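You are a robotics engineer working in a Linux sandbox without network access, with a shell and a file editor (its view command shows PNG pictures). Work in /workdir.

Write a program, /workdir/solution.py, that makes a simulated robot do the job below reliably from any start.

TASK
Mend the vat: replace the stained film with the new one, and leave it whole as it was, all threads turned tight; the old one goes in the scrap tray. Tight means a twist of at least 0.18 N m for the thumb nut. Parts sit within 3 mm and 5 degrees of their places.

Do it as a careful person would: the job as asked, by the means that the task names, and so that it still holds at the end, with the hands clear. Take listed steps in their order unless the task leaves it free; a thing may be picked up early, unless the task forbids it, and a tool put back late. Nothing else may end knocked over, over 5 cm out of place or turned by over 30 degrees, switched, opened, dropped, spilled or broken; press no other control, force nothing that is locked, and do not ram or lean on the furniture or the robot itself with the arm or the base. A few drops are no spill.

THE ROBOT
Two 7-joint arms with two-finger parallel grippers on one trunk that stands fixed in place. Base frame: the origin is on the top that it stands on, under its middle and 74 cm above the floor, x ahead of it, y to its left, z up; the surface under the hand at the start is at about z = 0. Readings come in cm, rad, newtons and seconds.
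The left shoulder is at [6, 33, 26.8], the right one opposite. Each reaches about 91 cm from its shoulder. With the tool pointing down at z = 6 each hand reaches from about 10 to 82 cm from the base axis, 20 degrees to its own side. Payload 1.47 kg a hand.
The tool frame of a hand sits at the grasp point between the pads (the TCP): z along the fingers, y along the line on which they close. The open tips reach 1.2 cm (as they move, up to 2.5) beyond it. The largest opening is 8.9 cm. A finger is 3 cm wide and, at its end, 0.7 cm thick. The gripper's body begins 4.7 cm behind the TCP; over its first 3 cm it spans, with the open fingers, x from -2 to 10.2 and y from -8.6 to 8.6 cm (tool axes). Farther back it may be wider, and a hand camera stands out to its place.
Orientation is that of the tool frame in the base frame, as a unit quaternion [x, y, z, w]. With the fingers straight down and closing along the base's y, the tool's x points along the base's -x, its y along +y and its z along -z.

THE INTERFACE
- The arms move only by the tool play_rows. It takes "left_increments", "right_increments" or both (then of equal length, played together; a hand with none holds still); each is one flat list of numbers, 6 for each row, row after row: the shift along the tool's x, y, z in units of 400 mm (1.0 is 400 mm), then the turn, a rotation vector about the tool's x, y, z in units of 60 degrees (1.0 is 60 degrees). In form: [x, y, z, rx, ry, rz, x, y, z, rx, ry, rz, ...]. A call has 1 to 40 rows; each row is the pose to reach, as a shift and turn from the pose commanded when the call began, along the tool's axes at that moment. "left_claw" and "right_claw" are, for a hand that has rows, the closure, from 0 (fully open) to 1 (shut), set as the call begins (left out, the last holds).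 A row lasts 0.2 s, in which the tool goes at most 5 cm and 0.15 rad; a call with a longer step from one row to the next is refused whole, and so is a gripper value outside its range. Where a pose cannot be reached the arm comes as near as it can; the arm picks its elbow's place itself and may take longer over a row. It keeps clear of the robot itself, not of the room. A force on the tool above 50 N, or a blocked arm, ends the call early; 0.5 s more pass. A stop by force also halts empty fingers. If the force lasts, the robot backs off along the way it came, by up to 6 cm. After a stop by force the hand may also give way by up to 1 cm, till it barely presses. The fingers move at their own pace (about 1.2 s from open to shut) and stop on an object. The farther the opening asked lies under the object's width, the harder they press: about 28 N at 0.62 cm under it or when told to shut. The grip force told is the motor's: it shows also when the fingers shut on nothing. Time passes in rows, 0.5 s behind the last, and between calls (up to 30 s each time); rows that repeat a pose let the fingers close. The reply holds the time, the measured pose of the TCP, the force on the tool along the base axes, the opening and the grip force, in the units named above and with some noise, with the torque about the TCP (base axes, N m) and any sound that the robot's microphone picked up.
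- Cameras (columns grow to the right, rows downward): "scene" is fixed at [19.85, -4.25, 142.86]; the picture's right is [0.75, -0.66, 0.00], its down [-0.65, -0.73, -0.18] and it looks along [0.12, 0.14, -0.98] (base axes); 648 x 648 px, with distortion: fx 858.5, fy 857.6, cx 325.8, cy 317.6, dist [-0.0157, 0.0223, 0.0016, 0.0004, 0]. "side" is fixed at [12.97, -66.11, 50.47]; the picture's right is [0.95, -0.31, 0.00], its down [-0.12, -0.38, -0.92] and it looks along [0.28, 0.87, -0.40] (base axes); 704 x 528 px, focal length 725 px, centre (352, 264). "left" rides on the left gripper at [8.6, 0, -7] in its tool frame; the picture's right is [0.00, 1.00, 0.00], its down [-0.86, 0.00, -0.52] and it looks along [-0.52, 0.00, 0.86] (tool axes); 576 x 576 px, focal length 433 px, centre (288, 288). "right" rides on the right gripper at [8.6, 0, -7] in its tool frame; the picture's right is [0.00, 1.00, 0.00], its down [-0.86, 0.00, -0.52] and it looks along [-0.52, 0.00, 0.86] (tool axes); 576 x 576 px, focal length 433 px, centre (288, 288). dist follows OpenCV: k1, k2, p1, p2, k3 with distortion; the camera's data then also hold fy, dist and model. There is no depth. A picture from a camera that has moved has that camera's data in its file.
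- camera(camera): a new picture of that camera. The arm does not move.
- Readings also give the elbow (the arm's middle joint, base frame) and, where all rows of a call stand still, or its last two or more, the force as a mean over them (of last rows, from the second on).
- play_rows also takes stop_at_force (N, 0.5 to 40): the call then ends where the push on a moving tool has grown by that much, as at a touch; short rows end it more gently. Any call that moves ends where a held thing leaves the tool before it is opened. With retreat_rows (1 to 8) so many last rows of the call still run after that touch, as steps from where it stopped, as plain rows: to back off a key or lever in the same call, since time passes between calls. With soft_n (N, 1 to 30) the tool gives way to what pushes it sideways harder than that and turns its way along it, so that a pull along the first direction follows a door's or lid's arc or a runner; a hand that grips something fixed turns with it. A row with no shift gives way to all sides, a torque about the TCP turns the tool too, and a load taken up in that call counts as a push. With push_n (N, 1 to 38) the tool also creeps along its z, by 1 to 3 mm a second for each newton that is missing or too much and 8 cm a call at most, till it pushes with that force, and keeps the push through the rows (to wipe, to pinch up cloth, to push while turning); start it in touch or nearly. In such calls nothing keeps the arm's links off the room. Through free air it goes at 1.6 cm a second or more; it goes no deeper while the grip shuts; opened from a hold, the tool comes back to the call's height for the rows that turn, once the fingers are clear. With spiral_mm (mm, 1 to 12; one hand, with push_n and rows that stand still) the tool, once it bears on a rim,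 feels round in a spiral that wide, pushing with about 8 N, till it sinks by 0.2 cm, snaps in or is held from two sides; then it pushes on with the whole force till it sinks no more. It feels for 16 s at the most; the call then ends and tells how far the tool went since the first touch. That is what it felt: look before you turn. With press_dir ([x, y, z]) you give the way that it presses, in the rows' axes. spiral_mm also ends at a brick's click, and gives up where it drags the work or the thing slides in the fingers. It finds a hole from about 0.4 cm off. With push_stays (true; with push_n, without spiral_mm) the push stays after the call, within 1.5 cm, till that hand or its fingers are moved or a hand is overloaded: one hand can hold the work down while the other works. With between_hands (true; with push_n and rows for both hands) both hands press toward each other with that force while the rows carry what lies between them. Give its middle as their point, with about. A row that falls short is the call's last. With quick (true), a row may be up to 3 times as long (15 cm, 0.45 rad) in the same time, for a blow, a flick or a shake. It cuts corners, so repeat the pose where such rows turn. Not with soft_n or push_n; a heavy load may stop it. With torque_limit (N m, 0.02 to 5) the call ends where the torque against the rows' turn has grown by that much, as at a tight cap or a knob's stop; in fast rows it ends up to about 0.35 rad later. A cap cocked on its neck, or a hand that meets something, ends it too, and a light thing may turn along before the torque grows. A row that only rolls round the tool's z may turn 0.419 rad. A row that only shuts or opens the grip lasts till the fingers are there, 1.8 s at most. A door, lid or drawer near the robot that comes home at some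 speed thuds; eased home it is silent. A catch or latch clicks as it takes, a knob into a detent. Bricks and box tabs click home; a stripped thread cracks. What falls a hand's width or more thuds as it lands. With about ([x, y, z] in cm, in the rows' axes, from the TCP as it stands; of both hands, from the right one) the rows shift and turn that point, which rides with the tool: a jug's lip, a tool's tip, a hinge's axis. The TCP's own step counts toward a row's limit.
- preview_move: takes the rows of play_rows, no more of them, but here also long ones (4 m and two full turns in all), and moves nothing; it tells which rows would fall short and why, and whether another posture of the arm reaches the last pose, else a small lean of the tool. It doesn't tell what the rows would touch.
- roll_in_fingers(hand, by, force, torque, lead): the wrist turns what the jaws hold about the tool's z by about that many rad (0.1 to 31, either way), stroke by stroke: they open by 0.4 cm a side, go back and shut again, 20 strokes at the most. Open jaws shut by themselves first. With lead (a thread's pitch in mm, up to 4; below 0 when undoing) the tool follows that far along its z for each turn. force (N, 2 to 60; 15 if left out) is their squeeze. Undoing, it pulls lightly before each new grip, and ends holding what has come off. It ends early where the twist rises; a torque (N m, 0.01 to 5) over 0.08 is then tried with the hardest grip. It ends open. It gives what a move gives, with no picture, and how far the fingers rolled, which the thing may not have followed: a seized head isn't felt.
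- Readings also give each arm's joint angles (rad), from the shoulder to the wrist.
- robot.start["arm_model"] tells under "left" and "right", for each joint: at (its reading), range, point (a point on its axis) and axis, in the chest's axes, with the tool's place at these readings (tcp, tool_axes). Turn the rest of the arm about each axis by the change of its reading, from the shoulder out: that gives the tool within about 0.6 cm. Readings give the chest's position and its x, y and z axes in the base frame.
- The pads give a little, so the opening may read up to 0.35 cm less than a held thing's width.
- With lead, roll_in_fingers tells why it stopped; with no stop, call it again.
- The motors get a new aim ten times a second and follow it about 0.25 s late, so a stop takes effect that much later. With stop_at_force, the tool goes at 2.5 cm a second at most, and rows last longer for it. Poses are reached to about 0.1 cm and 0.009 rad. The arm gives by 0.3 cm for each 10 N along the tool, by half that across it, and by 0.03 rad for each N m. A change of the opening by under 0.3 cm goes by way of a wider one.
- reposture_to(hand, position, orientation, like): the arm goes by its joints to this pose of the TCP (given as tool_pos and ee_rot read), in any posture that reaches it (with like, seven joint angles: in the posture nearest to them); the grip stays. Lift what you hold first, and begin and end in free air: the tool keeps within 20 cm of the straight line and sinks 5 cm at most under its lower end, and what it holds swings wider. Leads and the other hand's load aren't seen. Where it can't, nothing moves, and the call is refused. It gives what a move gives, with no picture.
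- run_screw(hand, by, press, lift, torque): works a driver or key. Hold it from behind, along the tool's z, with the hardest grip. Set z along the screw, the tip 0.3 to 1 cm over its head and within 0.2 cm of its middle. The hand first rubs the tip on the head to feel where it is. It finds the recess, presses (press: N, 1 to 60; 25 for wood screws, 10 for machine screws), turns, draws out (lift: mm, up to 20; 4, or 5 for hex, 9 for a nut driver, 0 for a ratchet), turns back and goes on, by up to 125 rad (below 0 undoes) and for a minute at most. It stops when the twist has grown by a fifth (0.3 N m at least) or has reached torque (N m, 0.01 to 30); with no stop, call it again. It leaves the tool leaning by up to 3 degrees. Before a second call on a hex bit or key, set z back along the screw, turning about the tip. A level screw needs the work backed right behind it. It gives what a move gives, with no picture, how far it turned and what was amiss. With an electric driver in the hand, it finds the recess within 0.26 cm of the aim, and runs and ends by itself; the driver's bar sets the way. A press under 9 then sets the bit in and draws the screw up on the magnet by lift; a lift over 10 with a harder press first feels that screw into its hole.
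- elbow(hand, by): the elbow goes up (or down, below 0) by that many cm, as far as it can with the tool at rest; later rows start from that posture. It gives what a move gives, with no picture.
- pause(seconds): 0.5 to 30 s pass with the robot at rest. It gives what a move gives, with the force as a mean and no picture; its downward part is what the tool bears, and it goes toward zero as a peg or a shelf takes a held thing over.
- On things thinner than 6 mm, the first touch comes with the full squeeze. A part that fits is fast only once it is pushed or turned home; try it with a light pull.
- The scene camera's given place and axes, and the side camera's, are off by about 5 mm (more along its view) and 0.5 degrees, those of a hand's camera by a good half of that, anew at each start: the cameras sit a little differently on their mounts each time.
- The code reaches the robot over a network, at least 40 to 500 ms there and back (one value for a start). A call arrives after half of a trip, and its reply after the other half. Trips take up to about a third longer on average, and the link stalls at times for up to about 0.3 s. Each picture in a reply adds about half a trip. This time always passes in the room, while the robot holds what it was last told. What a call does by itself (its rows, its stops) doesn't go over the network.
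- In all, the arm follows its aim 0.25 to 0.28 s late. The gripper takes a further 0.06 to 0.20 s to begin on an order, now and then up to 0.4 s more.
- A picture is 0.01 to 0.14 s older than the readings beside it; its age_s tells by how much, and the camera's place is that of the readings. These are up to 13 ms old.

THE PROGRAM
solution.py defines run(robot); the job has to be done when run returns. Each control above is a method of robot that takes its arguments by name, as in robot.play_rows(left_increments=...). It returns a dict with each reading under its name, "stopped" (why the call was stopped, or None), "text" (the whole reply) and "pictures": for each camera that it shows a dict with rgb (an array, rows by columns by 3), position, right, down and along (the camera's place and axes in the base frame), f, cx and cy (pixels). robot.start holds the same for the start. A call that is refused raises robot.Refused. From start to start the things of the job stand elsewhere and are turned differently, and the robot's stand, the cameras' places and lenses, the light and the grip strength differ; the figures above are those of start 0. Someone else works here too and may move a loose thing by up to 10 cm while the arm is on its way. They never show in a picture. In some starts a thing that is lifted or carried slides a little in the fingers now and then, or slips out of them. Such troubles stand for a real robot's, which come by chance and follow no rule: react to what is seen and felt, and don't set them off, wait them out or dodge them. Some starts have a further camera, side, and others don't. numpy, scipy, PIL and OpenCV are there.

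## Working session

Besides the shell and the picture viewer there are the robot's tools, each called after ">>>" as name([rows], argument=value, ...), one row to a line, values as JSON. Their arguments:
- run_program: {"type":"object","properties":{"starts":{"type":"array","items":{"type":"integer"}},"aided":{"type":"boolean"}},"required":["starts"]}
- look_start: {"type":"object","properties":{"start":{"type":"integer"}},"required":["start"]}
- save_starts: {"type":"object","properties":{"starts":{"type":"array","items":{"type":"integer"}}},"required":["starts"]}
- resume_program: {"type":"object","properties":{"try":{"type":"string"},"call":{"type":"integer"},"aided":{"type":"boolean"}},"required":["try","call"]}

Start 0 reads:
t: 0.0
left_tool_pos: [27.93, 41.63, 30.19]
left_ee_rot: [0.0, 1.0, 0.0, 0.0]
left_ft_force: [0.0, 0.2, 0.2]
left_torque: [0.01, -0.04, 0.01]
left_opening: 8.9
left_gripper_force: 0.0
left_joint angles: [-0.866, -0.92, 0.311, 2.501, 0.244, 1.536, 2.459]
left_elbow: [-6.04, 16.63, 48.51]
right_tool_pos: [38.75, 5.5, 27.84]
right_ee_rot: [0.0, 1.0, 0.0, 0.0]
right_ft_force: [-0.9, -0.3, 0.6]
right_torque: [-0.01, 0.04, 0.0]
right_opening: 8.87
right_gripper_force: 0.1
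right_joint angles: [0.796, 0.094, 0.073, 1.784, -0.007, 1.264, -2.271]
right_elbow: [11.31, -27.24, 55.66]
chest position: [0.01, 0.0, 26.8]
chest axes: [[1.0, 0.0, 0.0], [0.0, 1.0, 0.0], [0.0, 0.0, 1.0]]
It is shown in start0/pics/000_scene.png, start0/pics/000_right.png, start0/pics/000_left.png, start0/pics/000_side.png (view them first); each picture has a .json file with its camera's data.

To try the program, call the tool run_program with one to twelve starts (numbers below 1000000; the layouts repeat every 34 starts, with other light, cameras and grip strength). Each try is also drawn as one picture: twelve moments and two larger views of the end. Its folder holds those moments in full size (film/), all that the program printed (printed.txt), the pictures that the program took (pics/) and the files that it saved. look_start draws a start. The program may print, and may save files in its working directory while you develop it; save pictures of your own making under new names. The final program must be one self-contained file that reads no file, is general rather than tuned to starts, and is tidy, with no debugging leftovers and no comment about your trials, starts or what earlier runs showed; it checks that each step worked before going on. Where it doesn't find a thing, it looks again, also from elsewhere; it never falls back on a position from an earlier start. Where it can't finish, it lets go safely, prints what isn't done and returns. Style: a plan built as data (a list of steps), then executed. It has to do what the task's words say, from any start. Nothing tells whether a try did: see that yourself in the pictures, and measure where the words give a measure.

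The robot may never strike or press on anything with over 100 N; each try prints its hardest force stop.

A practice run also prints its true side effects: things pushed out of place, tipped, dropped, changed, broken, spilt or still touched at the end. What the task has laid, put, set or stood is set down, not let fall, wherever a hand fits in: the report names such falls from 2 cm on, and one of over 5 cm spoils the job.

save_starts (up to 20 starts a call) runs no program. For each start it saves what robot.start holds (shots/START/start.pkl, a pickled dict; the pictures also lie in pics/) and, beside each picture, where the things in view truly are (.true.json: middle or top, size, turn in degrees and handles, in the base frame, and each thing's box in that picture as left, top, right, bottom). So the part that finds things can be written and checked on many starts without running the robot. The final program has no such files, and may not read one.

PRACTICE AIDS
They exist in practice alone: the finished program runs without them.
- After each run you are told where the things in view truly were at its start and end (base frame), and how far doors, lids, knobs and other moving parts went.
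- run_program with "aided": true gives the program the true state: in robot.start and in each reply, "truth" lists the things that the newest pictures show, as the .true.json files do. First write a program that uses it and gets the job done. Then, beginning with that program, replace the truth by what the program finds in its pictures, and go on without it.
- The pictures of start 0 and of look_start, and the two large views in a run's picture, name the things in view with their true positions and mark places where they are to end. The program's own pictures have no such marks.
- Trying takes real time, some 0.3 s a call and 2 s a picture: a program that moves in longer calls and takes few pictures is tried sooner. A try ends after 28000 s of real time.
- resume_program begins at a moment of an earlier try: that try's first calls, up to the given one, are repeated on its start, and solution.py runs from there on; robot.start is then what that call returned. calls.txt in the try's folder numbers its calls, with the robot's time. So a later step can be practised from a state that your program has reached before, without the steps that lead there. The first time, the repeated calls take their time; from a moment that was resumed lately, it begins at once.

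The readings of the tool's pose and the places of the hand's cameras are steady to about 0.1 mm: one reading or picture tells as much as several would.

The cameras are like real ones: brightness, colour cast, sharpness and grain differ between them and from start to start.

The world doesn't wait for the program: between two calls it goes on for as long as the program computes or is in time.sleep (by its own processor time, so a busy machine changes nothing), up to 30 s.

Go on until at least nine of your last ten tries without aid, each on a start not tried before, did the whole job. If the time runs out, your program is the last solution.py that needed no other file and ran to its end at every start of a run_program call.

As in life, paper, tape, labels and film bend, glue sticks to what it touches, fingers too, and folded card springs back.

```bash
cd /workdir; ls -laR . | head -50; for f in start0/pics/*.json; do echo $f; cat $f; echo; done; nproc; free -g; python3 -c "import cv2, scipy, numpy; print(cv2.__version__, scipy.__version__, numpy.__version__)"
```

```text
.:
total 16
drwxr-xr-x  4 agent agent 4096 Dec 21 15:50 .
drwxr-xr-x 22 root  root  4096 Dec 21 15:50 ..
drwxr-xr-x  2 agent agent 4096 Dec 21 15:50 pics
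drwxr-xr-x  3 agent agent 4096 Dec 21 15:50 start0

./pics:
total 8
drwxr-xr-x 2 agent agent 4096 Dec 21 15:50 .
drwxr-xr-x 4 agent agent 4096 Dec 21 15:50 ..

./start0:
total 12
drwxr-xr-x 3 agent agent 4096 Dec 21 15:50 .
drwxr-xr-x 4 agent agent 4096 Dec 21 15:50 ..
drwxr-xr-x 2 agent agent 4096 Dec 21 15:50 pics

./start0/pics:
total 1788
drwxr-xr-x 2 agent agent   4096 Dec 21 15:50 .
drwxr-xr-x 3 agent agent   4096 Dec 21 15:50 ..
-rw-r--r-- 1 agent agent    192 Jan  1  1970 000_left.json
-rw-r--r-- 1 agent agent 316206 Jan  1  1970 000_left.png
-rw-r--r-- 1 agent agent    190 Jan  1  1970 000_right.json
-rw-r--r-- 1 agent agent 400093 Jan  1  1970 000_right.png
-rw-r--r-- 1 agent agent    274 Jan  1  1970 000_scene.json
-rw-r--r-- 1 agent agent 564999 Jan  1  1970 000_scene.png
-rw-r--r-- 1 agent agent    195 Jan  1  1970 000_side.json
-rw-r--r-- 1 agent agent 519185 Jan  1  1970 000_side.png
start0/pics/000_left.json
{"position": [19.38, 41.57, 37.24], "right": [0.0005, 1.0, 0.0008], "down": [0.8551, -0.0008, 0.5184], "along": [0.5184, 0.0005, -0.8551], "f": 433.0, "cx": 288.0, "cy": 288.0, "age_s": 0.029}
start0/pics/000_right.json
{"position": [30.1, 5.52, 34.85], "right": [0.0003, 1.0, 0.0011], "down": [0.8551, -0.0007, 0.5184], "along": [0.5184, 0.0008, -0.8551], "f": 433.0, "cx": 288.0, "cy": 288.0, "age_s": 0.043}
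start0/pics/000_scene.json
{"position": [19.85, -4.25, 142.86], "right": [0.7471, -0.6647, 0.0], "down": [-0.6537, -0.7347, -0.1813], "along": [0.1205, 0.1355, -0.9834], "f": 858.5, "cx": 325.8, "cy": 317.6, "fy": 857.6, "dist": [-0.0157, 0.0223, 0.0016, 0.0004, 0], "model": "radial", "age_s": 0.039}
start0/pics/000_side.json
{"position": [12.97, -66.11, 50.47], "right": [0.952, -0.3062, 0.0], "down": [-0.1218, -0.3786, -0.9175], "along": [0.2809, 0.8734, -0.3977], "f": 725.3, "cx": 352.0, "cy": 264.0, "age_s": 0.041}
2
               total        used        free      shared  buff/cache   available
Mem:               3           0           3           0           0           3
Swap:              0           0           0
4.12.0 1.16.1 2.3.5
```

View /workdir/start0/pics/000_scene.png

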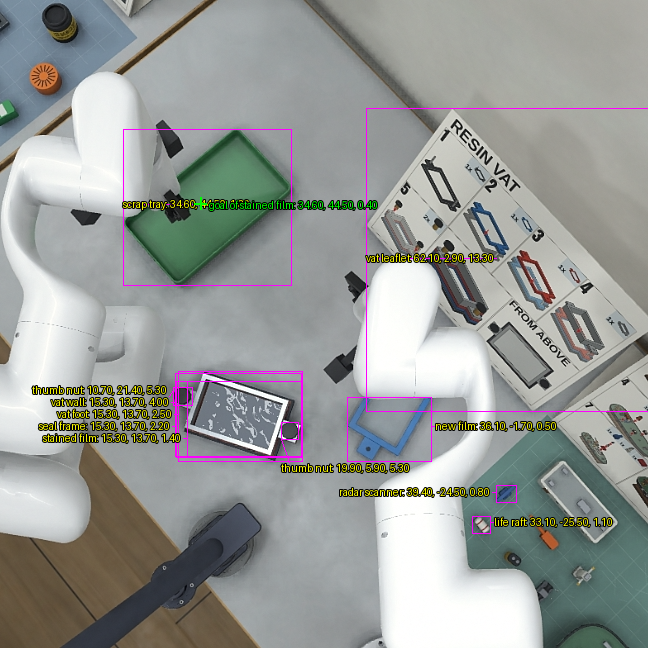

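View /workdir/start0/pics/000_right.png

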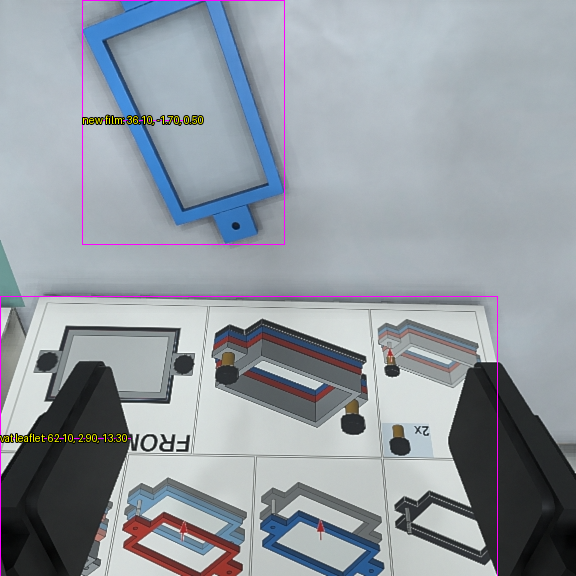

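View /workdir/start0/pics/000_left.png

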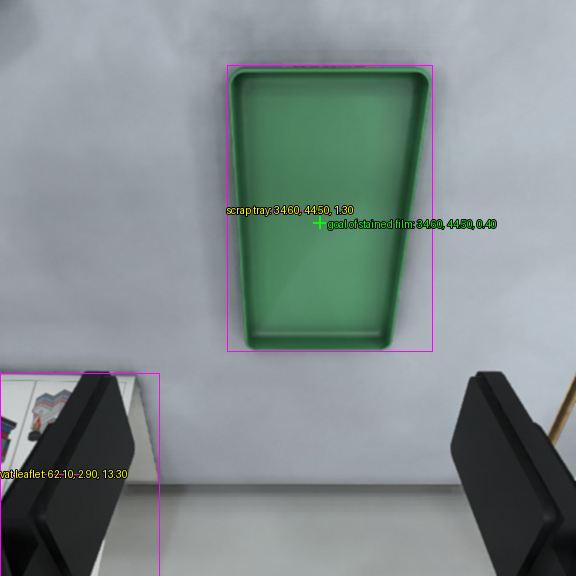

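View /workdir/start0/pics/000_side.png

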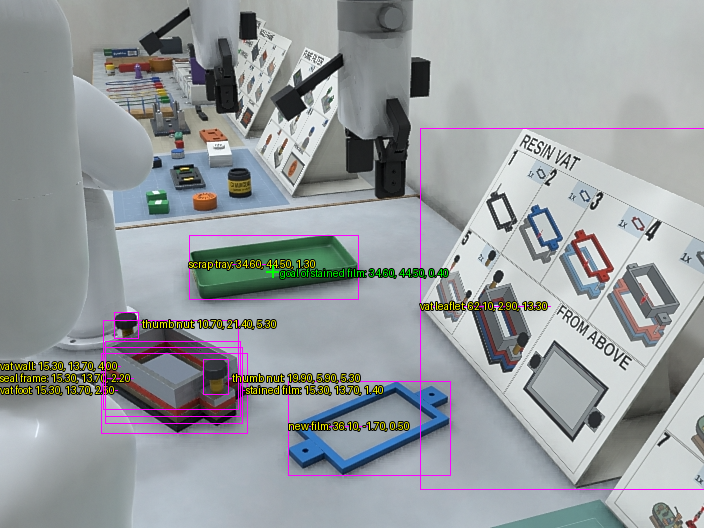

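>>> save_starts(starts=[0,1,2,3,4,5,6,7,8,9,10,11,12,13,14,15,16,17,18,19])

```text
shots/0: start.pkl, pics/000_scene.true.json, pics/000_right.true.json, pics/000_left.true.json, pics/000_side.true.json
shots/1: start.pkl, pics/000_scene.true.json, pics/000_right.true.json, pics/000_left.true.json, pics/000_side.true.json
shots/2: start.pkl, pics/000_scene.true.json, pics/000_right.true.json, pics/000_left.true.json, pics/000_side.true.json
shots/3: start.pkl, pics/000_scene.true.json, pics/000_right.true.json, pics/000_left.true.json, pics/000_side.true.json
shots/4: start.pkl, pics/000_scene.true.json, pics/000_right.true.json, pics/000_left.true.json, pics/000_side.true.json
shots/5: start.pkl, pics/000_scene.true.json, pics/000_right.true.json, pics/000_left.true.json, pics/000_side.true.json
shots/6: start.pkl, pics/000_scene.true.json, pics/000_right.true.json, pics/000_left.true.json, pics/000_side.true.json
shots/7: start.pkl, pics/000_scene.true.json, pics/000_right.true.json, pics/000_left.true.json, pics/000_side.true.json
shots/8: start.pkl, pics/000_scene.true.json, pics/000_right.true.json, pics/000_left.true.json, pics/000_side.true.json
shots/9: start.pkl, pics/000_scene.true.json, pics/000_right.true.json, pics/000_left.true.json, pics/000_side.true.json
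shots/10: start.pkl, pics/000_scene.true.json, pics/000_right.true.json, pics/000_left.true.json, pics/000_side.true.json
shots/11: start.pkl, pics/000_scene.true.json, pics/000_right.true.json, pics/000_left.true.json, pics/000_side.true.json
shots/12: start.pkl, pics/000_scene.true.json, pics/000_right.true.json, pics/000_left.true.json, pics/000_side.true.json
shots/13: start.pkl, pics/000_scene.true.json, pics/000_right.true.json, pics/000_left.true.json, pics/000_side.true.json
shots/14: start.pkl, pics/000_scene.true.json, pics/000_right.true.json, pics/000_left.true.json, pics/000_side.true.json
shots/15: start.pkl, pics/000_scene.true.json, pics/000_right.true.json, pics/000_left.true.json, pics/000_side.true.json
shots/16: start.pkl, pics/000_scene.true.json, pics/000_right.true.json, pics/000_left.true.json, pics/000_side.true.json
shots/17: start.pkl, pics/000_scene.true.json, pics/000_right.true.json, pics/000_left.true.json, pics/000_side.true.json
shots/18: start.pkl, pics/000_scene.true.json, pics/000_right.true.json, pics/000_left.true.json, pics/000_side.true.json
shots/19: start.pkl, pics/000_scene.true.json, pics/000_right.true.json, pics/000_left.true.json, pics/000_side.true.json
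```

>>> save_starts(starts=[20,21,22,23,24,25,26,27,28,29,30,31,32,33,34,35,36,37,38,39])

```text
shots/20: start.pkl, pics/000_scene.true.json, pics/000_right.true.json, pics/000_left.true.json, pics/000_side.true.json
shots/21: start.pkl, pics/000_scene.true.json, pics/000_right.true.json, pics/000_left.true.json, pics/000_side.true.json
shots/22: start.pkl, pics/000_scene.true.json, pics/000_right.true.json, pics/000_left.true.json, pics/000_side.true.json
shots/23: start.pkl, pics/000_scene.true.json, pics/000_right.true.json, pics/000_left.true.json, pics/000_side.true.json
shots/24: start.pkl, pics/000_scene.true.json, pics/000_right.true.json, pics/000_left.true.json, pics/000_side.true.json
shots/25: start.pkl, pics/000_scene.true.json, pics/000_right.true.json, pics/000_left.true.json, pics/000_side.true.json
shots/26: start.pkl, pics/000_scene.true.json, pics/000_right.true.json, pics/000_left.true.json, pics/000_side.true.json
shots/27: start.pkl, pics/000_scene.true.json, pics/000_right.true.json, pics/000_left.true.json, pics/000_side.true.json
shots/28: start.pkl, pics/000_scene.true.json, pics/000_right.true.json, pics/000_left.true.json, pics/000_side.true.json
shots/29: start.pkl, pics/000_scene.true.json, pics/000_right.true.json, pics/000_left.true.json, pics/000_side.true.json
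shots/30: start.pkl, pics/000_scene.true.json, pics/000_right.true.json, pics/000_left.true.json, pics/000_side.true.json
shots/31: start.pkl, pics/000_scene.true.json, pics/000_right.true.json, pics/000_left.true.json, pics/000_side.true.json
shots/32: start.pkl, pics/000_scene.true.json, pics/000_right.true.json, pics/000_left.true.json, pics/000_side.true.json
shots/33: start.pkl, pics/000_scene.true.json, pics/000_right.true.json, pics/000_left.true.json, pics/000_side.true.json
shots/34: start.pkl, pics/000_scene.true.json, pics/000_right.true.json, pics/000_left.true.json, pics/000_side.true.json
shots/35: start.pkl, pics/000_scene.true.json, pics/000_right.true.json, pics/000_left.true.json, pics/000_side.true.json
shots/36: start.pkl, pics/000_scene.true.json, pics/000_right.true.json, pics/000_left.true.json, pics/000_side.true.json
shots/37: start.pkl, pics/000_scene.true.json, pics/000_right.true.json, pics/000_left.true.json, pics/000_side.true.json
shots/38: start.pkl, pics/000_scene.true.json, pics/000_right.true.json, pics/000_left.true.json, pics/000_side.true.json
shots/39: start.pkl, pics/000_scene.true.json, pics/000_right.true.json, pics/000_left.true.json, pics/000_side.true.json
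```

```bash
cd /workdir; ls shots/0 shots/0/pics; cat shots/0/pics/000_scene.true.json; echo; python3 -c "
import pickle
s=pickle.load(open('shots/0/start.pkl','rb'))
for k,v in s.items():
    if k=='pictures':
        for c,p in v.items(): print(c,{a:(b if a!='rgb' else b.shape) for a,b in p.items()})
    else: print(k,':',v)
"
```

```text
shots/0:
pics
start.pkl

shots/0/pics:
000_left.json
000_left.png
000_left.true.json
000_right.json
000_right.png
000_right.true.json
000_scene.json
000_scene.png
000_scene.true.json
000_side.json
000_side.png
000_side.true.json
{"time_s": 0.0, "things": [{"name": "vat foot", "centre": [15.3, 13.7, 2.5], "size": [20.6, 10.4, 5.0], "yaw": -59.0, "tilt": 0, "foot_top_z": [0.0, 5.0], "box": [178, 371, 302, 461]}, {"name": "new film", "centre": [36.1, -1.7, 0.5], "size": [20.6, 9.6, 0.9], "yaw": 18.0, "tilt": 0, "foot_top_z": [0.0, 0.9], "box": [347, 397, 431, 461]}, {"name": "seal frame", "centre": [15.3, 13.7, 2.2], "size": [20.6, 9.4, 0.9], "yaw": -59.0, "tilt": 0, "foot_top_z": [1.8, 2.7], "box": [176, 381, 301, 457]}, {"name": "vat wall", "centre": [15.3, 13.7, 4.0], "size": [20.6, 9.2, 2.6], "yaw": -59.0, "tilt": 0, "foot_top_z": [2.7, 5.3], "box": [175, 373, 301, 456]}, {"name": "thumb nut", "centre": [10.7, 21.4, 5.3], "size": [2.7, 2.7, 3.5], "yaw": -59.0, "tilt": 0, "foot_top_z": [3.6, 7.1], "box": [173, 387, 192, 405]}, {"name": "thumb nut", "centre": [19.9, 5.9, 5.3], "size": [2.7, 2.7, 3.5], "yaw": -59.0, "tilt": 0, "foot_top_z": [3.6, 7.1], "box": [281, 422, 298, 439]}, {"name": "stained film", "centre": [15.3, 13.7, 1.4], "size": [20.6, 9.6, 0.9], "yaw": -59.0, "tilt": 0, "foot_top_z": [0.9, 1.8], "box": [187, 381, 302, 457]}, {"name": "scrap tray", "top": [34.6, 44.5, 0.4], "size": [25.2, 14.2], "yaw": 0.0}, {"name": "vat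 leaflet", "centre": [62.1, 2.9, 13.3], "size": [42.0, 19.3, 26.5], "yaw": -91.0, "tilt": 0, "foot_top_z": [0.0, 26.5], "box": [366, 108, 656, 411]}, {"name": "scrap tray", "centre": [34.6, 44.5, 1.3], "size": [26.0, 15.0, 2.6], "yaw": 0.0, "tilt": 0, "foot_top_z": [0.0, 2.6], "box": [123, 129, 291, 285]}, {"name": "radar scanner", "centre": [39.4, -24.5, 0.8], "size": [1.4, 3.8, 1.6], "yaw": -93.0, "tilt": 0, "foot_top_z": [0.0, 1.6], "box": [496, 485, 516, 502]}, {"name": "life raft", "centre": [33.1, -25.5, 1.1], "size": [2.6, 1.4, 2.2], "yaw": -92.0, "tilt": 0, "foot_top_z": [0.0, 2.2], "box": [472, 516, 490, 533]}]}
stopped : None
text : t: 0.0
left_tool_pos: [27.93, 41.63, 30.19]
left_ee_rot: [0.0, 1.0, 0.0, 0.0]
left_ft_force: [0.0, 0.2, 0.2]
left_torque: [0.01, -0.04, 0.01]
left_opening: 8.9
left_gripper_force: 0.0
left_joint angles: [-0.866, -0.92, 0.311, 2.501, 0.244, 1.536, 2.459]
left_elbow: [-6.04, 16.63, 48.51]
right_tool_pos: [38.75, 5.5, 27.84]
right_ee_rot: [0.0, 1.0, 0.0, 0.0]
right_ft_force: [-0.9, -0.3, 0.6]
right_torque: [-0.01, 0.04, 0.0]
right_opening: 8.87
right_gripper_force: 0.1
right_joint angles: [0.796, 0.094, 0.073, 1.784, -0.007, 1.264, -2.271]
right_elbow: [11.31, -27.24, 55.66]
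chest position: [0.01, 0.0, 26.8]
chest axes: [[1.0, 0.0, 0.0], [0.0, 1.0, 0.0], [0.0, 0.0, 1.0]]
t : 0.0
left_tool_pos : [27.93, 41.63, 30.19]
left_ee_rot : [0.0, 1.0, 0.0, 0.0]
left_ft_force : [0.0, 0.2, 0.2]
left_torque : [0.01, -0.04, 0.01]
left_opening : 8.9
left_gripper_force : 0.0
left_joint angles : [-0.866, -0.92, 0.311, 2.501, 0.244, 1.536, 2.459]
left_elbow : [-6.04, 16.63, 48.51]
right_tool_pos : [38.75, 5.5, 27.84]
right_ee_rot : [0.0, 1.0, 0.0, 0.0]
right_ft_force : [-0.9, -0.3, 0.6]
right_torque : [-0.01, 0.04, 0.0]
right_opening : 8.87
right_gripper_force : 0.1
right_joint angles : [0.796, 0.094, 0.073, 1.784, -0.007, 1.264, -2.271]
right_elbow : [11.31, -27.24, 55.66]
chest position : [0.01, 0.0, 26.8]
chest axes : [[1.0, 0.0, 0.0], [0.0, 1.0, 0.0], [0.0, 0.0, 1.0]]
scene {'position': array([ 19.85,  -4.25, 142.86]), 'right': array([ 0.7471, -0.6647,  0.    ]), 'down': array([-0.6537, -0.7347, -0.1813]), 'along': array([ 0.1205,  0.1355, -0.9834]), 'f': 858.5, 'cx': 325.8, 'cy': 317.6, 'fy': 857.6, 'dist': array([-0.0157,  0.0223,  0.0016,  0.0004,  0.    ]), 'model': 'radial', 'age_s': 0.039, 'rgb': (648, 648, 3)}
right {'position': array([30.1 ,  5.52, 34.85]), 'right': array([3.0e-04, 1.0e+00, 1.1e-03]), 'down': array([ 8.551e-01, -7.000e-04,  5.184e-01]), 'along': array([ 5.184e-01,  8.000e-04, -8.551e-01]), 'f': 433.0, 'cx': 288.0, 'cy': 288.0, 'age_s': 0.043, 'rgb': (576, 576, 3)}
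left {'position': array([19.38, 41.57, 37.24]), 'right': array([5.e-04, 1.e+00, 8.e-04]), 'down': array([ 8.551e-01, -8.000e-04,  5.184e-01]), 'along': array([ 5.184e-01,  5.000e-04, -8.551e-01]), 'f': 433.0, 'cx': 288.0, 'cy': 288.0, 'age_s': 0.029, 'rgb': (576, 576, 3)}
side {'position': array([ 12.97, -66.11,  50.47]), 'right': array([ 0.952 , -0.3062,  0.    ]), 'down': array([-0.1218, -0.3786, -0.9175]), 'along': array([ 0.2809,  0.8734, -0.3977]), 'f': 725.3, 'cx': 352.0, 'cy': 264.0, 'age_s': 0.041, 'rgb': (528, 704, 3)}
arm_model : {'left': {'at': [-0.86638, -0.91926, 0.30997, 2.50175, 0.24504, 1.53624, 2.45847], 'range': [[-3.05433, 3.05433], [-2.02458, 2.05949], [-3.05433, 3.05433], [-0.05236, 3.15905], [-3.05433, 3.05433], [-1.65806, 3.10669], [-3.05433, 3.05433]], 'point': [[6.0, 33.0, 0.0], [6.0, 33.0, 0.0], [-9.09, 15.25, 17.77], [-5.9, 16.52, 21.75], [22.03, 36.83, 28.08], [22.03, 36.83, 28.08], [27.93, 41.63, 18.38]], 'axis': [[0.0, 0.0, -1.0], [-0.7619, 0.6477, 0.0], [0.515, 0.6058, -0.6065], [-0.6058, 0.7577, 0.2425], [-0.7752, -0.6308, 0.0344], [-0.6312, 0.7756, 0.0], [0.0, -0.0001, 1.0]], 'slides': [False, False, False, False, False, False, False], 'tcp': [27.93, 41.63, 3.4], 'tool_axes': [[-1.0, 0.0, 0.0], [0.0, 1.0, 0.0001], [0.0, 0.0001, -1.0]]}, 'right': {'at': [0.79604, 0.09407, 0.07295, 1.78425, -0.00698, 1.26362, -2.27085], 'range': [[-3.05433, 3.05433], [-2.02458, 2.05949], [-3.05433, 3.05433], [-0.05236, 3.15905], [-3.05433, 3.05433], [-1.65806, 3.10669], [-3.05433, 3.05433]], 'point': [[6.0, -33.0, 0.0], [6.0, -33.0, 0.0], [7.92, -31.03, 29.17], [11.3, -27.04, 28.68], [33.88, -0.31, 25.71], [33.88, -0.31, 25.71], [38.77, 5.5, 16.01]], 'axis': [[0.0, 0.0, 1.0], [-0.7146, 0.6995, 0.0], [0.0657, 0.0671, 0.9956], [-0.7635, 0.6458, 0.0068], [0.614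, 0.7291, -0.3024], [-0.7649, 0.6442, 0.0002], [-0.0001, 0.0001, -1.0]], 'slides': [False, False, False, False, False, False, False], 'tcp': [38.77, 5.5, 1.03], 'tool_axes': [[-1.0, -0.0001, 0.0001], [-0.0001, 1.0, 0.0001], [-0.0001, 0.0001, -1.0]]}}
```

```bash
cd /workdir; cat > summ.py <<'E'
import pickle,json,glob,numpy as np
for s in range(40):
    st=pickle.load(open(f'shots/{s}/start.pkl','rb'))
    th={}
    for f in glob.glob(f'shots/{s}/pics/*.true.json'):
        for t in json.load(open(f))['things']:
            if 'centre' in t: th[(t['name'],tuple(t['centre']))]=t
    print('==',s,list(st['pictures']),'L',st['left_tool_pos'],'R',st['right_tool_pos'],'chest',st['chest position'], 'shoulder',st['arm_model']['left']['point'][0],'cam',st['pictures']['scene']['position'],st['pictures']['scene']['f'],st['pictures']['scene']['rgb'].shape)
    for (n,c),t in sorted(th.items()):
        if n in('vat foot','new film','scrap tray','vat leaflet','thumb nut','seal frame','vat wall','stained film'): print('    ',n,c,t['size'],t['yaw'],t['foot_top_z'])
    print('     others',[ (n,c) for (n,c) in th if n not in('vat foot','new film','scrap tray','vat leaflet','thumb nut','seal frame','vat wall','stained film')])
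E
python3 summ.py | head -130
```

```text
== 0 ['scene', 'right', 'left', 'side'] L [27.93, 41.63, 30.19] R [38.75, 5.5, 27.84] chest [0.01, 0.0, 26.8] shoulder [6.0, 33.0, 0.0] cam [ 19.85  -4.25 142.86] 858.5 (648, 648, 3)
     new film (36.1, -1.7, 0.5) [20.6, 9.6, 0.9] 18.0 [0.0, 0.9]
     scrap tray (34.6, 44.5, 1.3) [26.0, 15.0, 2.6] 0.0 [0.0, 2.6]
     seal frame (15.3, 13.7, 2.2) [20.6, 9.4, 0.9] -59.0 [1.8, 2.7]
     stained film (15.3, 13.7, 1.4) [20.6, 9.6, 0.9] -59.0 [0.9, 1.8]
     thumb nut (10.7, 21.4, 5.3) [2.7, 2.7, 3.5] -59.0 [3.6, 7.1]
     thumb nut (19.9, 5.9, 5.3) [2.7, 2.7, 3.5] -59.0 [3.6, 7.1]
     vat foot (15.3, 13.7, 2.5) [20.6, 10.4, 5.0] -59.0 [0.0, 5.0]
     vat leaflet (62.1, 2.9, 13.3) [42.0, 19.3, 26.5] -91.0 [0.0, 26.5]
     vat wall (15.3, 13.7, 4.0) [20.6, 9.2, 2.6] -59.0 [2.7, 5.3]
     others [('radar scanner', (39.4, -24.5, 0.8)), ('life raft', (33.1, -25.5, 1.1))]
== 1 ['scene', 'right', 'left', 'side'] L [37.97, 9.49, 34.35] R [34.82, -17.92, 33.74] chest [-0.01, -0.01, 26.8] shoulder [6.0, 33.0, 0.0] cam [  3.09 -10.73 101.86] 690.8 (648, 648, 3)
     new film (29.3, -40.0, 0.5) [20.6, 9.6, 0.9] -4.0 [0.0, 0.9]
     scrap tray (34.6, 14.5, 1.3) [26.0, 15.0, 2.6] 0.0 [0.0, 2.6]
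     seal frame (22.6, -10.2, 2.2) [20.6, 9.4, 0.9] -124.0 [1.8, 2.7]
     stained film (22.6, -10.2, 1.4) [20.6, 9.6, 0.9] -124.0 [0.9, 1.8]
     thumb nut (17.6, -17.6, 5.3) [2.7, 2.7, 3.5] -124.0 [3.6, 7.1]
     thumb nut (27.7, -2.8, 5.3) [2.7, 2.7, 3.5] -124.0 [3.6, 7.1]
     vat foot (22.6, -10.2, 2.5) [20.6, 10.4, 5.0] -124.0 [0.0, 5.0]
     vat leaflet (53.1, -24.5, 13.3) [42.0, 19.3, 26.5] -95.0 [0.0, 26.5]
     vat wall (22.6, -10.2, 4.0) [20.6, 9.2, 2.6] -124.0 [2.7, 5.3]
     others []
== 2 ['scene', 'right', 'left', 'side'] L [38.99, -3.73, 29.66] R [43.33, -45.04, 28.04] chest [-0.0, 0.0, 26.78] shoulder [6.0, 33.0, 0.0] cam [ -6.69   8.08 103.03] 832.6 (648, 648, 3)
     new film (34.4, -38.8, 0.5) [20.6, 9.6, 0.9] 14.0 [0.0, 0.9]
     scrap tray (34.6, 14.5, 1.3) [26.0, 15.0, 2.6] 0.0 [0.0, 2.6]
     seal frame (15.9, -15.1, 2.2) [20.6, 9.4, 0.9] -41.0 [1.8, 2.7]
     stained film (15.9, -15.1, 1.4) [20.6, 9.6, 0.9] -41.0 [0.9, 1.8]
     thumb nut (9.1, -9.1, 5.3) [2.7, 2.7, 3.5] -41.0 [3.6, 7.1]
     thumb nut (22.7, -21.0, 5.3) [2.7, 2.7, 3.5] -41.0 [3.6, 7.1]
     vat foot (15.9, -15.1, 2.5) [20.6, 10.4, 5.0] -41.0 [0.0, 5.0]
     vat leaflet (62.1, -5.9, 13.3) [42.0, 19.3, 26.5] -94.0 [0.0, 26.5]
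     vat wall (15.9, -15.1, 4.0) [20.6, 9.2, 2.6] -41.0 [2.7, 5.3]
     others [('radar scanner', (39.4, -54.5, 0.8)), ('life raft', (33.1, -55.5, 1.1)), ('deckhouse', (47.1, -63.0, 1.7)), ('smoke stack', (33.1, -62.5, 2.0)), ('crane jib', (39.7, -62.7, 1.2)), ('towing post', (25.6, -55.5, 1.4))]
== 3 ['scene', 'right', 'left', 'side'] L [46.29, -0.49, 23.74] R [42.41, -40.82, 28.46] chest [-0.01, -0.01, 26.8] shoulder [6.0, 33.0, 0.0] cam [  2.58   4.52 101.86] 792.1 (648, 648, 3)
     new film (33.7, -43.0, 0.5) [20.6, 9.6, 0.9] 11.0 [0.0, 0.9]
     scrap tray (34.6, 9.5, 1.3) [26.0, 15.0, 2.6] 0.0 [0.0, 2.6]
     seal frame (20.8, -14.5, 2.2) [20.6, 9.4, 0.9] -110.0 [1.8, 2.7]
     stained film (20.8, -14.5, 1.4) [20.6, 9.6, 0.9] -110.0 [0.9, 1.8]
     thumb nut (17.7, -22.9, 5.3) [2.7, 2.7, 3.5] -110.0 [3.6, 7.1]
     thumb nut (23.8, -6.0, 5.3) [2.7, 2.7, 3.5] -110.0 [3.6, 7.1]
     vat foot (20.8, -14.5, 2.5) [20.6, 10.4, 5.0] -110.0 [0.0, 5.0]
     vat leaflet (56.8, -21.7, 13.3) [42.0, 19.3, 26.5] -92.0 [0.0, 26.5]
     vat wall (20.8, -14.5, 4.0) [20.6, 9.2, 2.6] -110.0 [2.7, 5.3]
     others [('radar scanner', (39.4, -59.5, 0.8)), ('life raft', (33.1, -60.5, 1.1)), ('towing post', (25.6, -60.5, 1.4)), ('deckhouse', (47.1, -68.0, 1.7))]
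== 4 ['scene', 'right', 'left', 'side'] L [45.62, 7.73, 26.56] R [39.93, -23.37, 29.13] chest [-0.02, 0.01, 26.79] shoulder [6.0, 33.0, 0.0] cam [-8.91  4.3  95.4 ] 802.2 (648, 648, 3)
     new film (29.8, -30.2, 0.5) [20.6, 9.6, 0.9] 10.0 [0.0, 0.9]
     scrap tray (24.6, 14.5, 1.3) [26.0, 15.0, 2.6] 0.0 [0.0, 2.6]
     seal frame (21.2, -10.2, 2.2) [20.6, 9.4, 0.9] -113.0 [1.8, 2.7]
     stained film (21.2, -10.2, 1.4) [20.6, 9.6, 0.9] -113.0 [0.9, 1.8]
     thumb nut (17.6, -18.5, 5.3) [2.7, 2.7, 3.5] -113.0 [3.6, 7.1]
     thumb nut (24.7, -1.9, 5.3) [2.7, 2.7, 3.5] -113.0 [3.6, 7.1]
     vat foot (21.2, -10.2, 2.5) [20.6, 10.4, 5.0] -113.0 [0.0, 5.0]
     vat leaflet (53.3, -17.2, 13.3) [42.0, 19.3, 26.5] -88.0 [0.0, 26.5]
     vat wall (21.2, -10.2, 4.0) [20.6, 9.2, 2.6] -113.0 [2.7, 5.3]
     others [('radar scanner', (29.4, -54.5, 0.8))]
== 5 ['scene', 'right', 'left', 'side'] L [47.16, 31.34, 25.97] R [38.81, -5.32, 33.27] chest [0.01, 0.01, 26.79] shoulder [6.0, 33.0, 0.0] cam [ 3.52  0.3  95.69] 731.7 (648, 648, 3)
     new film (21.8, -18.9, 0.5) [20.6, 9.6, 0.9] -14.0 [0.0, 0.9]
     scrap tray (34.6, 24.5, 1.3) [26.0, 15.0, 2.6] 0.0 [0.0, 2.6]
     seal frame (31.8, 1.9, 2.2) [20.6, 9.4, 0.9] -110.0 [1.8, 2.7]
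     stained film (31.8, 1.9, 1.4) [20.6, 9.6, 0.9] -110.0 [0.9, 1.8]
     thumb nut (28.8, -6.6, 5.3) [2.7, 2.7, 3.5] -110.0 [3.6, 7.1]
     thumb nut (34.9, 10.4, 5.3) [2.7, 2.7, 3.5] -110.0 [3.6, 7.1]
     vat foot (31.8, 1.9, 2.5) [20.6, 10.4, 5.0] -110.0 [0.0, 5.0]
     vat leaflet (58.8, -8.6, 13.3) [42.0, 19.3, 26.5] -86.0 [0.0, 26.5]
     vat wall (31.8, 1.9, 4.0) [20.6, 9.2, 2.6] -110.0 [2.7, 5.3]
     others [('vent cap', (28.3, 62.0, 1.3)), ('charcoal cartridge', (36.8, 68.0, 2.9))]
== 6 ['scene', 'right', 'left', 'side'] L [41.5, 20.5, 31.61] R [43.8, -14.93, 26.03] chest [-0.0, 0.01, 26.79] shoulder [6.0, 33.0, 0.0] cam [  5.63  14.61 105.93] 757.7 (648, 648, 3)
     new film (38.6, -31.4, 0.5) [20.6, 9.6, 0.9] 11.0 [0.0, 0.9]
     scrap tray (34.6, 19.5, 1.3) [26.0, 15.0, 2.6] 0.0 [0.0, 2.6]
     seal frame (16.1, -6.0, 2.2) [20.6, 9.4, 0.9] -73.0 [1.8, 2.7]
     stained film (16.1, -6.0, 1.4) [20.6, 9.6, 0.9] -73.0 [0.9, 1.8]
     thumb nut (13.5, 2.6, 5.3) [2.7, 2.7, 3.5] -73.0 [3.6, 7.1]
     thumb nut (18.8, -14.6, 5.3) [2.7, 2.7, 3.5] -73.0 [3.6, 7.1]
     vat foot (16.1, -6.0, 2.5) [20.6, 10.4, 5.0] -73.0 [0.0, 5.0]
     vat leaflet (62.1, -10.6, 13.3) [42.0, 19.3, 26.5] -90.0 [0.0, 26.5]
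     vat wall (16.1, -6.0, 4.0) [20.6, 9.2, 2.6] -73.0 [2.7, 5.3]
     others [('radar scanner', (39.4, -49.5, 0.8)), ('life raft', (33.1, -50.5, 1.1))]
== 7 ['scene', 'right', 'left', 'side'] L [42.16, 19.08, 27.46] R [43.06, -16.94, 26.38] chest [-0.0, 0.01, 26.78] shoulder [6.0, 33.0, 0.0] cam [ -0.57 -21.02  98.24] 744.9 (648, 648, 3)
     new film (24.0, -36.9, 0.5) [20.6, 9.6, 0.9] 9.0 [0.0, 0.9]
     scrap tray (34.6, 14.5, 1.3) [26.0, 15.0, 2.6] 0.0 [0.0, 2.6]
     seal frame (21.2, -7.4, 2.2) [20.6, 9.4, 0.9] -83.0 [1.8, 2.7]
     stained film (21.2, -7.4, 1.4) [20.6, 9.6, 0.9] -83.0 [0.9, 1.8]
     thumb nut (20.0, 1.5, 5.3) [2.7, 2.7, 3.5] -83.0 [3.6, 7.1]
     thumb nut (22.3, -16.3, 5.3) [2.7, 2.7, 3.5] -83.0 [3.6, 7.1]
     vat foot (21.2, -7.4, 2.5) [20.6, 10.4, 5.0] -83.0 [0.0, 5.0]
     vat leaflet (58.3, -19.2, 13.3) [42.0, 19.3, 26.5] -80.0 [0.0, 26.5]
     vat wall (21.2, -7.4, 4.0) [20.6, 9.2, 2.6] -83.0 [2.7, 5.3]
     others []
== 8 ['scene', 'right', 'left', 'side'] L [45.82, 6.43, 25.65] R [42.21, -41.26, 24.31] chest [0.01, 0.01, 26.8] shoulder [6.0, 33.0, 0.0] cam [-0.93  0.89 98.68] 833.0 (648, 648, 3)
     new film (22.4, -42.1, 0.5) [20.6, 9.6, 0.9] 10.0 [0.0, 0.9]
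     scrap tray (24.6, 14.5, 1.3) [26.0, 15.0, 2.6] 0.0 [0.0, 2.6]
     seal frame (26.0, -16.6, 2.2) [20.6, 9.4, 0.9] -125.0 [1.8, 2.7]
     stained film (26.0, -16.6, 1.4) [20.6, 9.6, 0.9] -125.0 [0.9, 1.8]
     thumb nut (20.9, -24.0, 5.3) [2.7, 2.7, 3.5] -125.0 [3.6, 7.1]
     thumb nut (31.1, -9.2, 5.3) [2.7, 2.7, 3.5] -125.0 [3.6, 7.1]
     vat foot (26.0, -16.6, 2.5) [20.6, 10.4, 5.0] -125.0 [0.0, 5.0]
     vat leaflet (50.4, -12.6, 13.3) [42.0, 19.3, 26.5] -93.0 [0.0, 26.5]
     vat wall (26.0, -16.6, 4.0) [20.6, 9.2, 2.6] -125.0 [2.7, 5.3]
     others [('radar scanner', (29.4, -54.5, 0.8)), ('deckhouse', (37.1, -63.0, 1.7)), ('life raft', (23.1, -55.5, 1.1)), ('crane jib', (29.7, -62.7, 1.2)), ('tug leaflet', (53.0, -72.0, 13.3)), ('smoke stack', (23.1, -62.5, 2.0))]
== 9 ['scene', 'right', 'left', 'side'] L [37.06, 12.65, 34.08] R [43.65, -22.88, 24.43] chest [-0.01, -0.0, 26.8] shoulder [6.0, 33.0, 0.0] cam [-7.09 -2.6  99.84] 764.7 (648, 648, 3)
     new film (31.8, -22.1, 0.5) [20.6, 9.6, 0.9] 29.0 [0.0, 0.9]
     scrap tray (34.6, 24.5, 1.3) [26.0, 15.0, 2.6] 0.0 [0.0, 2.6]
     seal frame (18.9, -10.9, 2.2) [20.6, 9.4, 0.9] -78.0 [1.8, 2.7]
     stained film (18.9, -10.9, 1.4) [20.6, 9.6, 0.9] -78.0 [0.9, 1.8]
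     thumb nut (17.0, -2.1, 5.3) [2.7, 2.7, 3.5] -78.0 [3.6, 7.1]
     thumb nut (20.8, -19.7, 5.3) [2.7, 2.7, 3.5] -78.0 [3.6, 7.1]
     vat foot (18.9, -10.9, 2.5) [20.6, 10.4, 5.0] -78.0 [0.0, 5.0]
     vat leaflet (59.7, -8.7, 13.3) [42.0, 19.3, 26.5] -88.0 [0.0, 26.5]
     vat wall (18.9, -10.9, 4.0) [20.6, 9.2, 2.6] -78.0 [2.7, 5.3]
     others []
== 10 ['scene', 'right', 'left', 'side'] L [55.66, 2.81, 28.03] R [35.2, -30.03, 32.73] chest [-0.0, 0.01, 26.81] shoulder [6.0, 33.0, 0.0] cam [  7.59   7.31 100.66] 685.0 (648, 648, 3)
     new film (34.0, -39.6, 0.5) [20.6, 9.6, 0.9] 12.0 [0.0, 0.9]
     scrap tray (34.6, 14.5, 1.3) [26.0, 15.0, 2.6] 0.0 [0.0, 2.6]
     seal frame (22.0, -17.7, 2.2) [20.6, 9.4, 0.9] -115.0 [1.8, 2.7]
     stained film (22.0, -17.7, 1.4) [20.6, 9.6, 0.9] -115.0 [0.9, 1.8]
     thumb nut (18.2, -25.9, 5.3) [2.7, 2.7, 3.5] -115.0 [3.6, 7.1]
     thumb nut (25.7, -9.6, 5.3) [2.7, 2.7, 3.5] -115.0 [3.6, 7.1]
     vat foot (22.0, -17.7, 2.5) [20.6, 10.4, 5.0] -115.0 [0.0, 5.0]
     vat leaflet (59.1, -21.5, 13.3) [42.0, 19.3, 26.5] -91.0 [0.0, 26.5]
     vat wall (22.0, -17.7, 4.0) [20.6, 9.2, 2.6] -115.0 [2.7, 5.3]
     others [('radar scanner', (39.4, -54.5, 0.8)), ('life raft', (33.1, -55.5, 1.1)), ('towing post', (25.6, -55.5, 1.4)), ('smoke stack', (33.1, -62.5, 2.0))]
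== 11 ['scene', 'right', 'left', 'side'] L [42.1, 19.21, 28.16] R [39.99, -23.26, 26.94] chest [0.01, 0.03, 26.81] shoulder [6.0, 33.0, 0.0] cam [ 33.49  18.49 101.3 ] 645.6 (648, 648, 3)
     new film (24.9, -34.5, 0.5) [20.6, 9.6, 0.9] -1.0 [0.0, 0.9]
     scrap tray (34.6, 14.5, 1.3) [26.0, 15.0, 2.6] 0.0 [0.0, 2.6]
     seal frame (21.3, -6.9, 2.2) [20.6, 9.4, 0.9] -143.0 [1.8, 2.7]
     stained film (21.3, -6.9, 1.4) [20.6, 9.6, 0.9] -143.0 [0.9, 1.8]
     thumb nut (14.1, -12.4, 5.3) [2.7, 2.7, 3.5] -143.0 [3.6, 7.1]
     thumb nut (28.4, -1.5, 5.3) [2.7, 2.7, 3.5] -143.0 [3.6, 7.1]
     vat foot (21.3, -6.9, 2.5) [20.6, 10.4, 5.0] -143.0 [0.0, 5.0]
     vat leaflet (57.5, -22.6, 13.3) [42.0, 19.3, 26.5] -72.0 [0.0, 26.5]Traceback (most recent call last):
  File "/workdir/summ.py", line 10, in <module>
    if n in('vat foot','new film','scrap tray','vat leaflet','thumb nut','seal frame','vat wall','stained film'): print('    ',n,c,t['size'],t['yaw'],t['foot_top_z'])
                                                                                                                  ~~~~~^^^^^^^^^^^^^^^^^^^^^^^^^^^^^^^^^^^^^^^^^^^^^^^
BrokenPipeError: [Errno 32] Broken pipe
```

```bash
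cd /workdir; mkdir -p v; python3 -c "
import pickle,numpy as np,cv2
for g in range(4):
    ims=[]
    for s in range(g*9,g*9+9):
        st=pickle.load(open(f'shots/{s}/start.pkl','rb'))
        im=cv2.resize(st['pictures']['scene']['rgb'],(648,648))[:,:,::-1].copy()
        cv2.putText(im,str(s),(5,30),0,1,(0,0,255),2)
        ims.append(im)
    cv2.imwrite(f'v/sc{g}.jpg',np.vstack([np.hstack(ims[i*3:i*3+3]) for i in range(3)]))
"
```

```text
(no output)
```

```bash
cd /workdir; cat > summ.py <<'E'
import pickle,json,glob,numpy as np
def truth(s):
    th={}
    for f in glob.glob(f'shots/{s}/pics/*.true.json'):
        for t in json.load(open(f))['things']:
            if 'centre' in t: th[(t['name'],tuple(t['centre']))]=t
    return th
if __name__=='__main__':
  for s in range(40):
    st=pickle.load(open(f'shots/{s}/start.pkl','rb'))
    th=truth(s)
    d={n:t for (n,c),t in th.items()}
    f=lambda n: ('%5.1f %5.1f %4d'%(d[n]['centre'][0],d[n]['centre'][1],d[n]['yaw']) if n in d else ' '*16)
    print('%2d'%s,len(st['pictures']),'vat',f('vat foot'),'| new',f('new film'),'| tray',f('scrap tray'),'| leaf',f('vat leaflet'),'| L',np.round(st['left_tool_pos']),'R',np.round(st['right_tool_pos']), d['vat foot']['size'],d['vat wall']['size'])
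E
python3 summ.py
```

```text
 0 4 vat  15.3  13.7  -59 | new  36.1  -1.7   18 | tray  34.6  44.5    0 | leaf  62.1   2.9  -91 | L [28. 42. 30.] R [39.  6. 28.] [20.6, 10.4, 5.0] [20.6, 9.2, 2.6]
 1 4 vat  22.6 -10.2 -124 | new  29.3 -40.0   -4 | tray  34.6  14.5    0 | leaf  53.1 -24.5  -95 | L [38.  9. 34.] R [ 35. -18.  34.] [20.6, 10.4, 5.0] [20.6, 9.2, 2.6]
 2 4 vat  15.9 -15.1  -41 | new  34.4 -38.8   14 | tray  34.6  14.5    0 | leaf  62.1  -5.9  -94 | L [39. -4. 30.] R [ 43. -45.  28.] [20.6, 10.4, 5.0] [20.6, 9.2, 2.6]
 3 4 vat  20.8 -14.5 -110 | new  33.7 -43.0   11 | tray  34.6   9.5    0 | leaf  56.8 -21.7  -92 | L [46. -0. 24.] R [ 42. -41.  28.] [20.6, 10.4, 5.0] [20.6, 9.2, 2.6]
 4 4 vat  21.2 -10.2 -113 | new  29.8 -30.2   10 | tray  24.6  14.5    0 | leaf  53.3 -17.2  -88 | L [46.  8. 27.] R [ 40. -23.  29.] [20.6, 10.4, 5.0] [20.6, 9.2, 2.6]
 5 4 vat  31.8   1.9 -110 | new  21.8 -18.9  -14 | tray  34.6  24.5    0 | leaf  58.8  -8.6  -86 | L [47. 31. 26.] R [39. -5. 33.] [20.6, 10.4, 5.0] [20.6, 9.2, 2.6]
 6 4 vat  16.1  -6.0  -73 | new  38.6 -31.4   11 | tray  34.6  19.5    0 | leaf  62.1 -10.6  -90 | L [42. 20. 32.] R [ 44. -15.  26.] [20.6, 10.4, 5.0] [20.6, 9.2, 2.6]
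 7 4 vat  21.2  -7.4  -83 | new  24.0 -36.9    9 | tray  34.6  14.5    0 | leaf  58.3 -19.2  -80 | L [42. 19. 27.] R [ 43. -17.  26.] [20.6, 10.4, 5.0] [20.6, 9.2, 2.6]
 8 4 vat  26.0 -16.6 -125 | new  22.4 -42.1   10 | tray  24.6  14.5    0 | leaf  50.4 -12.6  -93 | L [46.  6. 26.] R [ 42. -41.  24.] [20.6, 10.4, 5.0] [20.6, 9.2, 2.6]
 9 4 vat  18.9 -10.9  -78 | new  31.8 -22.1   29 | tray  34.6  24.5    0 | leaf  59.7  -8.7  -88 | L [37. 13. 34.] R [ 44. -23.  24.] [20.6, 10.4, 5.0] [20.6, 9.2, 2.6]
10 4 vat  22.0 -17.7 -115 | new  34.0 -39.6   12 | tray  34.6  14.5    0 | leaf  59.1 -21.5  -91 | L [56.  3. 28.] R [ 35. -30.  33.] [20.6, 10.4, 5.0] [20.6, 9.2, 2.6]
11 4 vat  21.3  -6.9 -143 | new  24.9 -34.5   -1 | tray  34.6  14.5    0 | leaf  57.5 -22.6  -72 | L [42. 19. 28.] R [ 40. -23.  27.] [20.6, 10.4, 5.0] [20.6, 9.2, 2.6]
12 4 vat  23.7  -9.4  -50 | new  39.5 -41.1   -4 | tray  34.6  14.5    0 | leaf  62.5  -6.6  -91 | L [37. 13. 34.] R [ 41. -21.  28.] [20.6, 10.4, 5.0] [20.6, 9.2, 2.6]
13 4 vat  18.2   0.6 -110 | new  20.0 -17.5  -14 | tray  34.6  34.5    0 | leaf  51.3  -3.9  -94 | L [36. 36. 35.] R [46. -2. 31.] [20.6, 10.4, 5.0] [20.6, 9.2, 2.6]
14 4 vat  31.1 -17.7 -113 | new  25.8 -33.1  -19 | tray  34.6   9.5    0 | leaf  59.2 -24.5  -99 | L [46.  3. 26.] R [ 36. -29.  34.] [20.6, 10.4, 5.0] [20.6, 9.2, 2.6]
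15 4 vat  18.3 -15.2 -112 | new  23.9 -28.8   27 | tray  34.6  24.5    0 | leaf  55.2 -11.8  -86 | L [38.  8. 29.] R [ 39. -25.  30.] [20.6, 10.4, 5.0] [20.6, 9.2, 2.6]
16 4 vat  14.4  -8.7  -93 | new  25.8 -29.8  -11 | tray  34.6  19.5    0 | leaf  58.1 -16.9 -102 | L [44. 14. 24.] R [ 43. -27.  34.] [20.6, 10.4, 5.0] [20.6, 9.2, 2.6]
17 4 vat  21.6 -10.1  -51 | new  39.1 -36.4   -5 | tray  34.6  14.5    0 | leaf  62.8 -22.7  -92 | L [46.  8. 27.] R [ 49. -29.  26.] [20.6, 10.4, 5.0] [20.6, 9.2, 2.6]
18 4 vat  21.6 -17.4  -71 | new  38.9 -33.2   -5 | tray                  | leaf  58.4   2.8  -83 | L [50.  4. 27.] R [ 42. -48.  25.] [20.6, 10.4, 5.0] [20.6, 9.2, 2.6]
19 4 vat  30.9 -20.1  -77 | new  38.3 -41.8  -20 | tray  34.6  14.5    0 | leaf  62.5 -12.9  -92 | L [46.  0. 25.] R [ 43. -49.  31.] [20.6, 10.4, 5.0] [20.6, 9.2, 2.6]
20 4 vat  29.1 -20.1 -121 | new  22.2 -41.9    7 | tray                  | leaf  57.6 -22.9  -99 | L [39.  3. 31.] R [ 45. -48.  24.] [20.6, 10.4, 5.0] [20.6, 9.2, 2.6]
21 4 vat  33.2   9.5 -141 | new  22.7 -16.1  -10 | tray  34.6  34.5    0 | leaf  58.7  -0.7  -84 | L [41. 46. 30.] R [46.  4. 25.] [20.6, 10.4, 5.0] [20.6, 9.2, 2.6]
22 4 vat  18.4 -10.9  -76 | new  23.4 -37.5  -13 | tray  29.6  14.5    0 | leaf  57.7 -18.9  -91 | L [46.  8. 26.] R [ 40. -24.  33.] [20.6, 10.4, 5.0] [20.6, 9.2, 2.6]
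23 4 vat  23.6 -10.6 -134 | new  23.3 -25.9  -20 | tray  34.6  14.5    0 | leaf  61.9  -7.7  -92 | L [38. 10. 31.] R [ 41. -28.  26.] [20.6, 10.4, 5.0] [20.6, 9.2, 2.6]
24 4 vat  18.7  -8.8  -43 | new  39.4 -38.3    6 | tray  34.6  19.5    0 | leaf  62.8  -1.1  -88 | L [36. 14. 33.] R [ 43. -18.  24.] [20.6, 10.4, 5.0] [20.6, 9.2, 2.6]
25 4 vat  16.5 -10.3  -67 | new  31.7 -34.4   12 | tray  34.6  14.5    0 | leaf  59.0 -19.4 -102 | L [44. 13. 25.] R [ 38. -27.  34.] [20.6, 10.4, 5.0] [20.6, 9.2, 2.6]
26 4 vat  17.2 -10.6  -16 | new  37.9 -10.1   22 | tray  38.6  13.7  -84 | leaf  61.3   1.7  -92 | L [39.  7. 28.] R [ 40. -31.  28.] [20.6, 10.4, 5.0] [20.6, 9.2, 2.6]
27 4 vat  20.4 -14.4  -64 | new  25.5 -30.9   11 | tray  34.6  14.5    0 | leaf  59.6  -7.9  -92 | L [59. 10. 27.] R [ 38. -26.  35.] [20.6, 10.4, 5.0] [20.6, 9.2, 2.6]
28 4 vat  30.3 -19.8  -64 | new  36.6 -34.1   17 | tray  34.6  14.5    0 | leaf  61.6 -14.1  -83 | L [57.  1. 24.] R [ 50. -42.  32.] [20.6, 10.4, 5.0] [20.6, 9.2, 2.6]
29 4 vat  30.7  -3.4  -66 | new  35.3 -27.9    0 | tray  34.6  24.5    0 | leaf  63.0 -12.9  -89 | L [43. 28. 25.] R [ 45. -11.  26.] [20.6, 10.4, 5.0] [20.6, 9.2, 2.6]
30 4 vat  20.3 -14.7 -122 | new  27.2 -43.7   17 | tray  29.6   9.5    0 | leaf  56.5 -13.3  -89 | L [39.  5. 28.] R [ 41. -46.  25.] [20.6, 10.4, 5.0] [20.6, 9.2, 2.6]
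31 4 vat  16.5 -13.0  -36 | new  36.6 -40.6   11 | tray  34.6  14.5    0 | leaf                  | L [46.  7. 22.] R [ 25. -68.  25.] [20.6, 10.4, 5.0] [20.6, 9.2, 2.6]
32 4 vat  34.0  -8.3  -82 | new  37.0 -33.1  -16 | tray  34.6  19.5    0 | leaf  60.9  -3.8  -94 | L [35. 17. 32.] R [ 44. -15.  26.] [20.6, 10.4, 5.0] [20.6, 9.2, 2.6]
33 4 vat  15.6 -10.6 -119 | new  24.0 -32.1   -8 | tray  34.6  14.5    0 | leaf  55.6 -19.8  -94 | L [39.  4. 33.] R [ 36. -29.  34.] [20.6, 10.4, 5.0] [20.6, 9.2, 2.6]
34 4 vat  15.3  13.7  -59 | new  36.1  -1.7   18 | tray  34.6  44.5    0 | leaf  62.1   2.9  -91 | L [41. 49. 25.] R [39.  5. 32.] [20.6, 10.4, 5.0] [20.6, 9.2, 2.6]
35 4 vat  22.7 -10.2 -124 | new  29.3 -40.0   -4 | tray  34.6  14.5    0 | leaf  53.1 -24.5  -95 | L [38. 10. 29.] R [ 42. -26.  33.] [20.6, 10.4, 5.0] [20.6, 9.2, 2.6]
36 4 vat  15.9 -15.1  -41 | new  34.4 -38.8   14 | tray                  | leaf  62.1  -5.9  -94 | L [46. -2. 25.] R [ 42. -49.  25.] [20.6, 10.4, 5.0] [20.6, 9.2, 2.6]
37 4 vat  20.8 -14.4 -110 | new  33.7 -43.0   11 | tray  34.6   9.5    0 | leaf  56.8 -21.7  -92 | L [46.  6. 25.] R [ 37. -28.  34.] [20.6, 10.4, 5.0] [20.6, 9.2, 2.6]
38 4 vat  21.2 -10.2 -113 | new  29.7 -30.2   10 | tray  24.6  14.5    0 | leaf  53.3 -17.2  -88 | L [39.  6. 33.] R [ 35. -18.  34.] [20.6, 10.4, 5.0] [20.6, 9.2, 2.6]
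39 4 vat  31.8   1.9 -110 | new  21.8 -18.9  -14 | tray  34.6  24.5    0 | leaf  58.8  -8.6  -86 | L [42. 36. 29.] R [46. -7. 24.] [20.6, 10.4, 5.0] [20.6, 9.2, 2.6]
```

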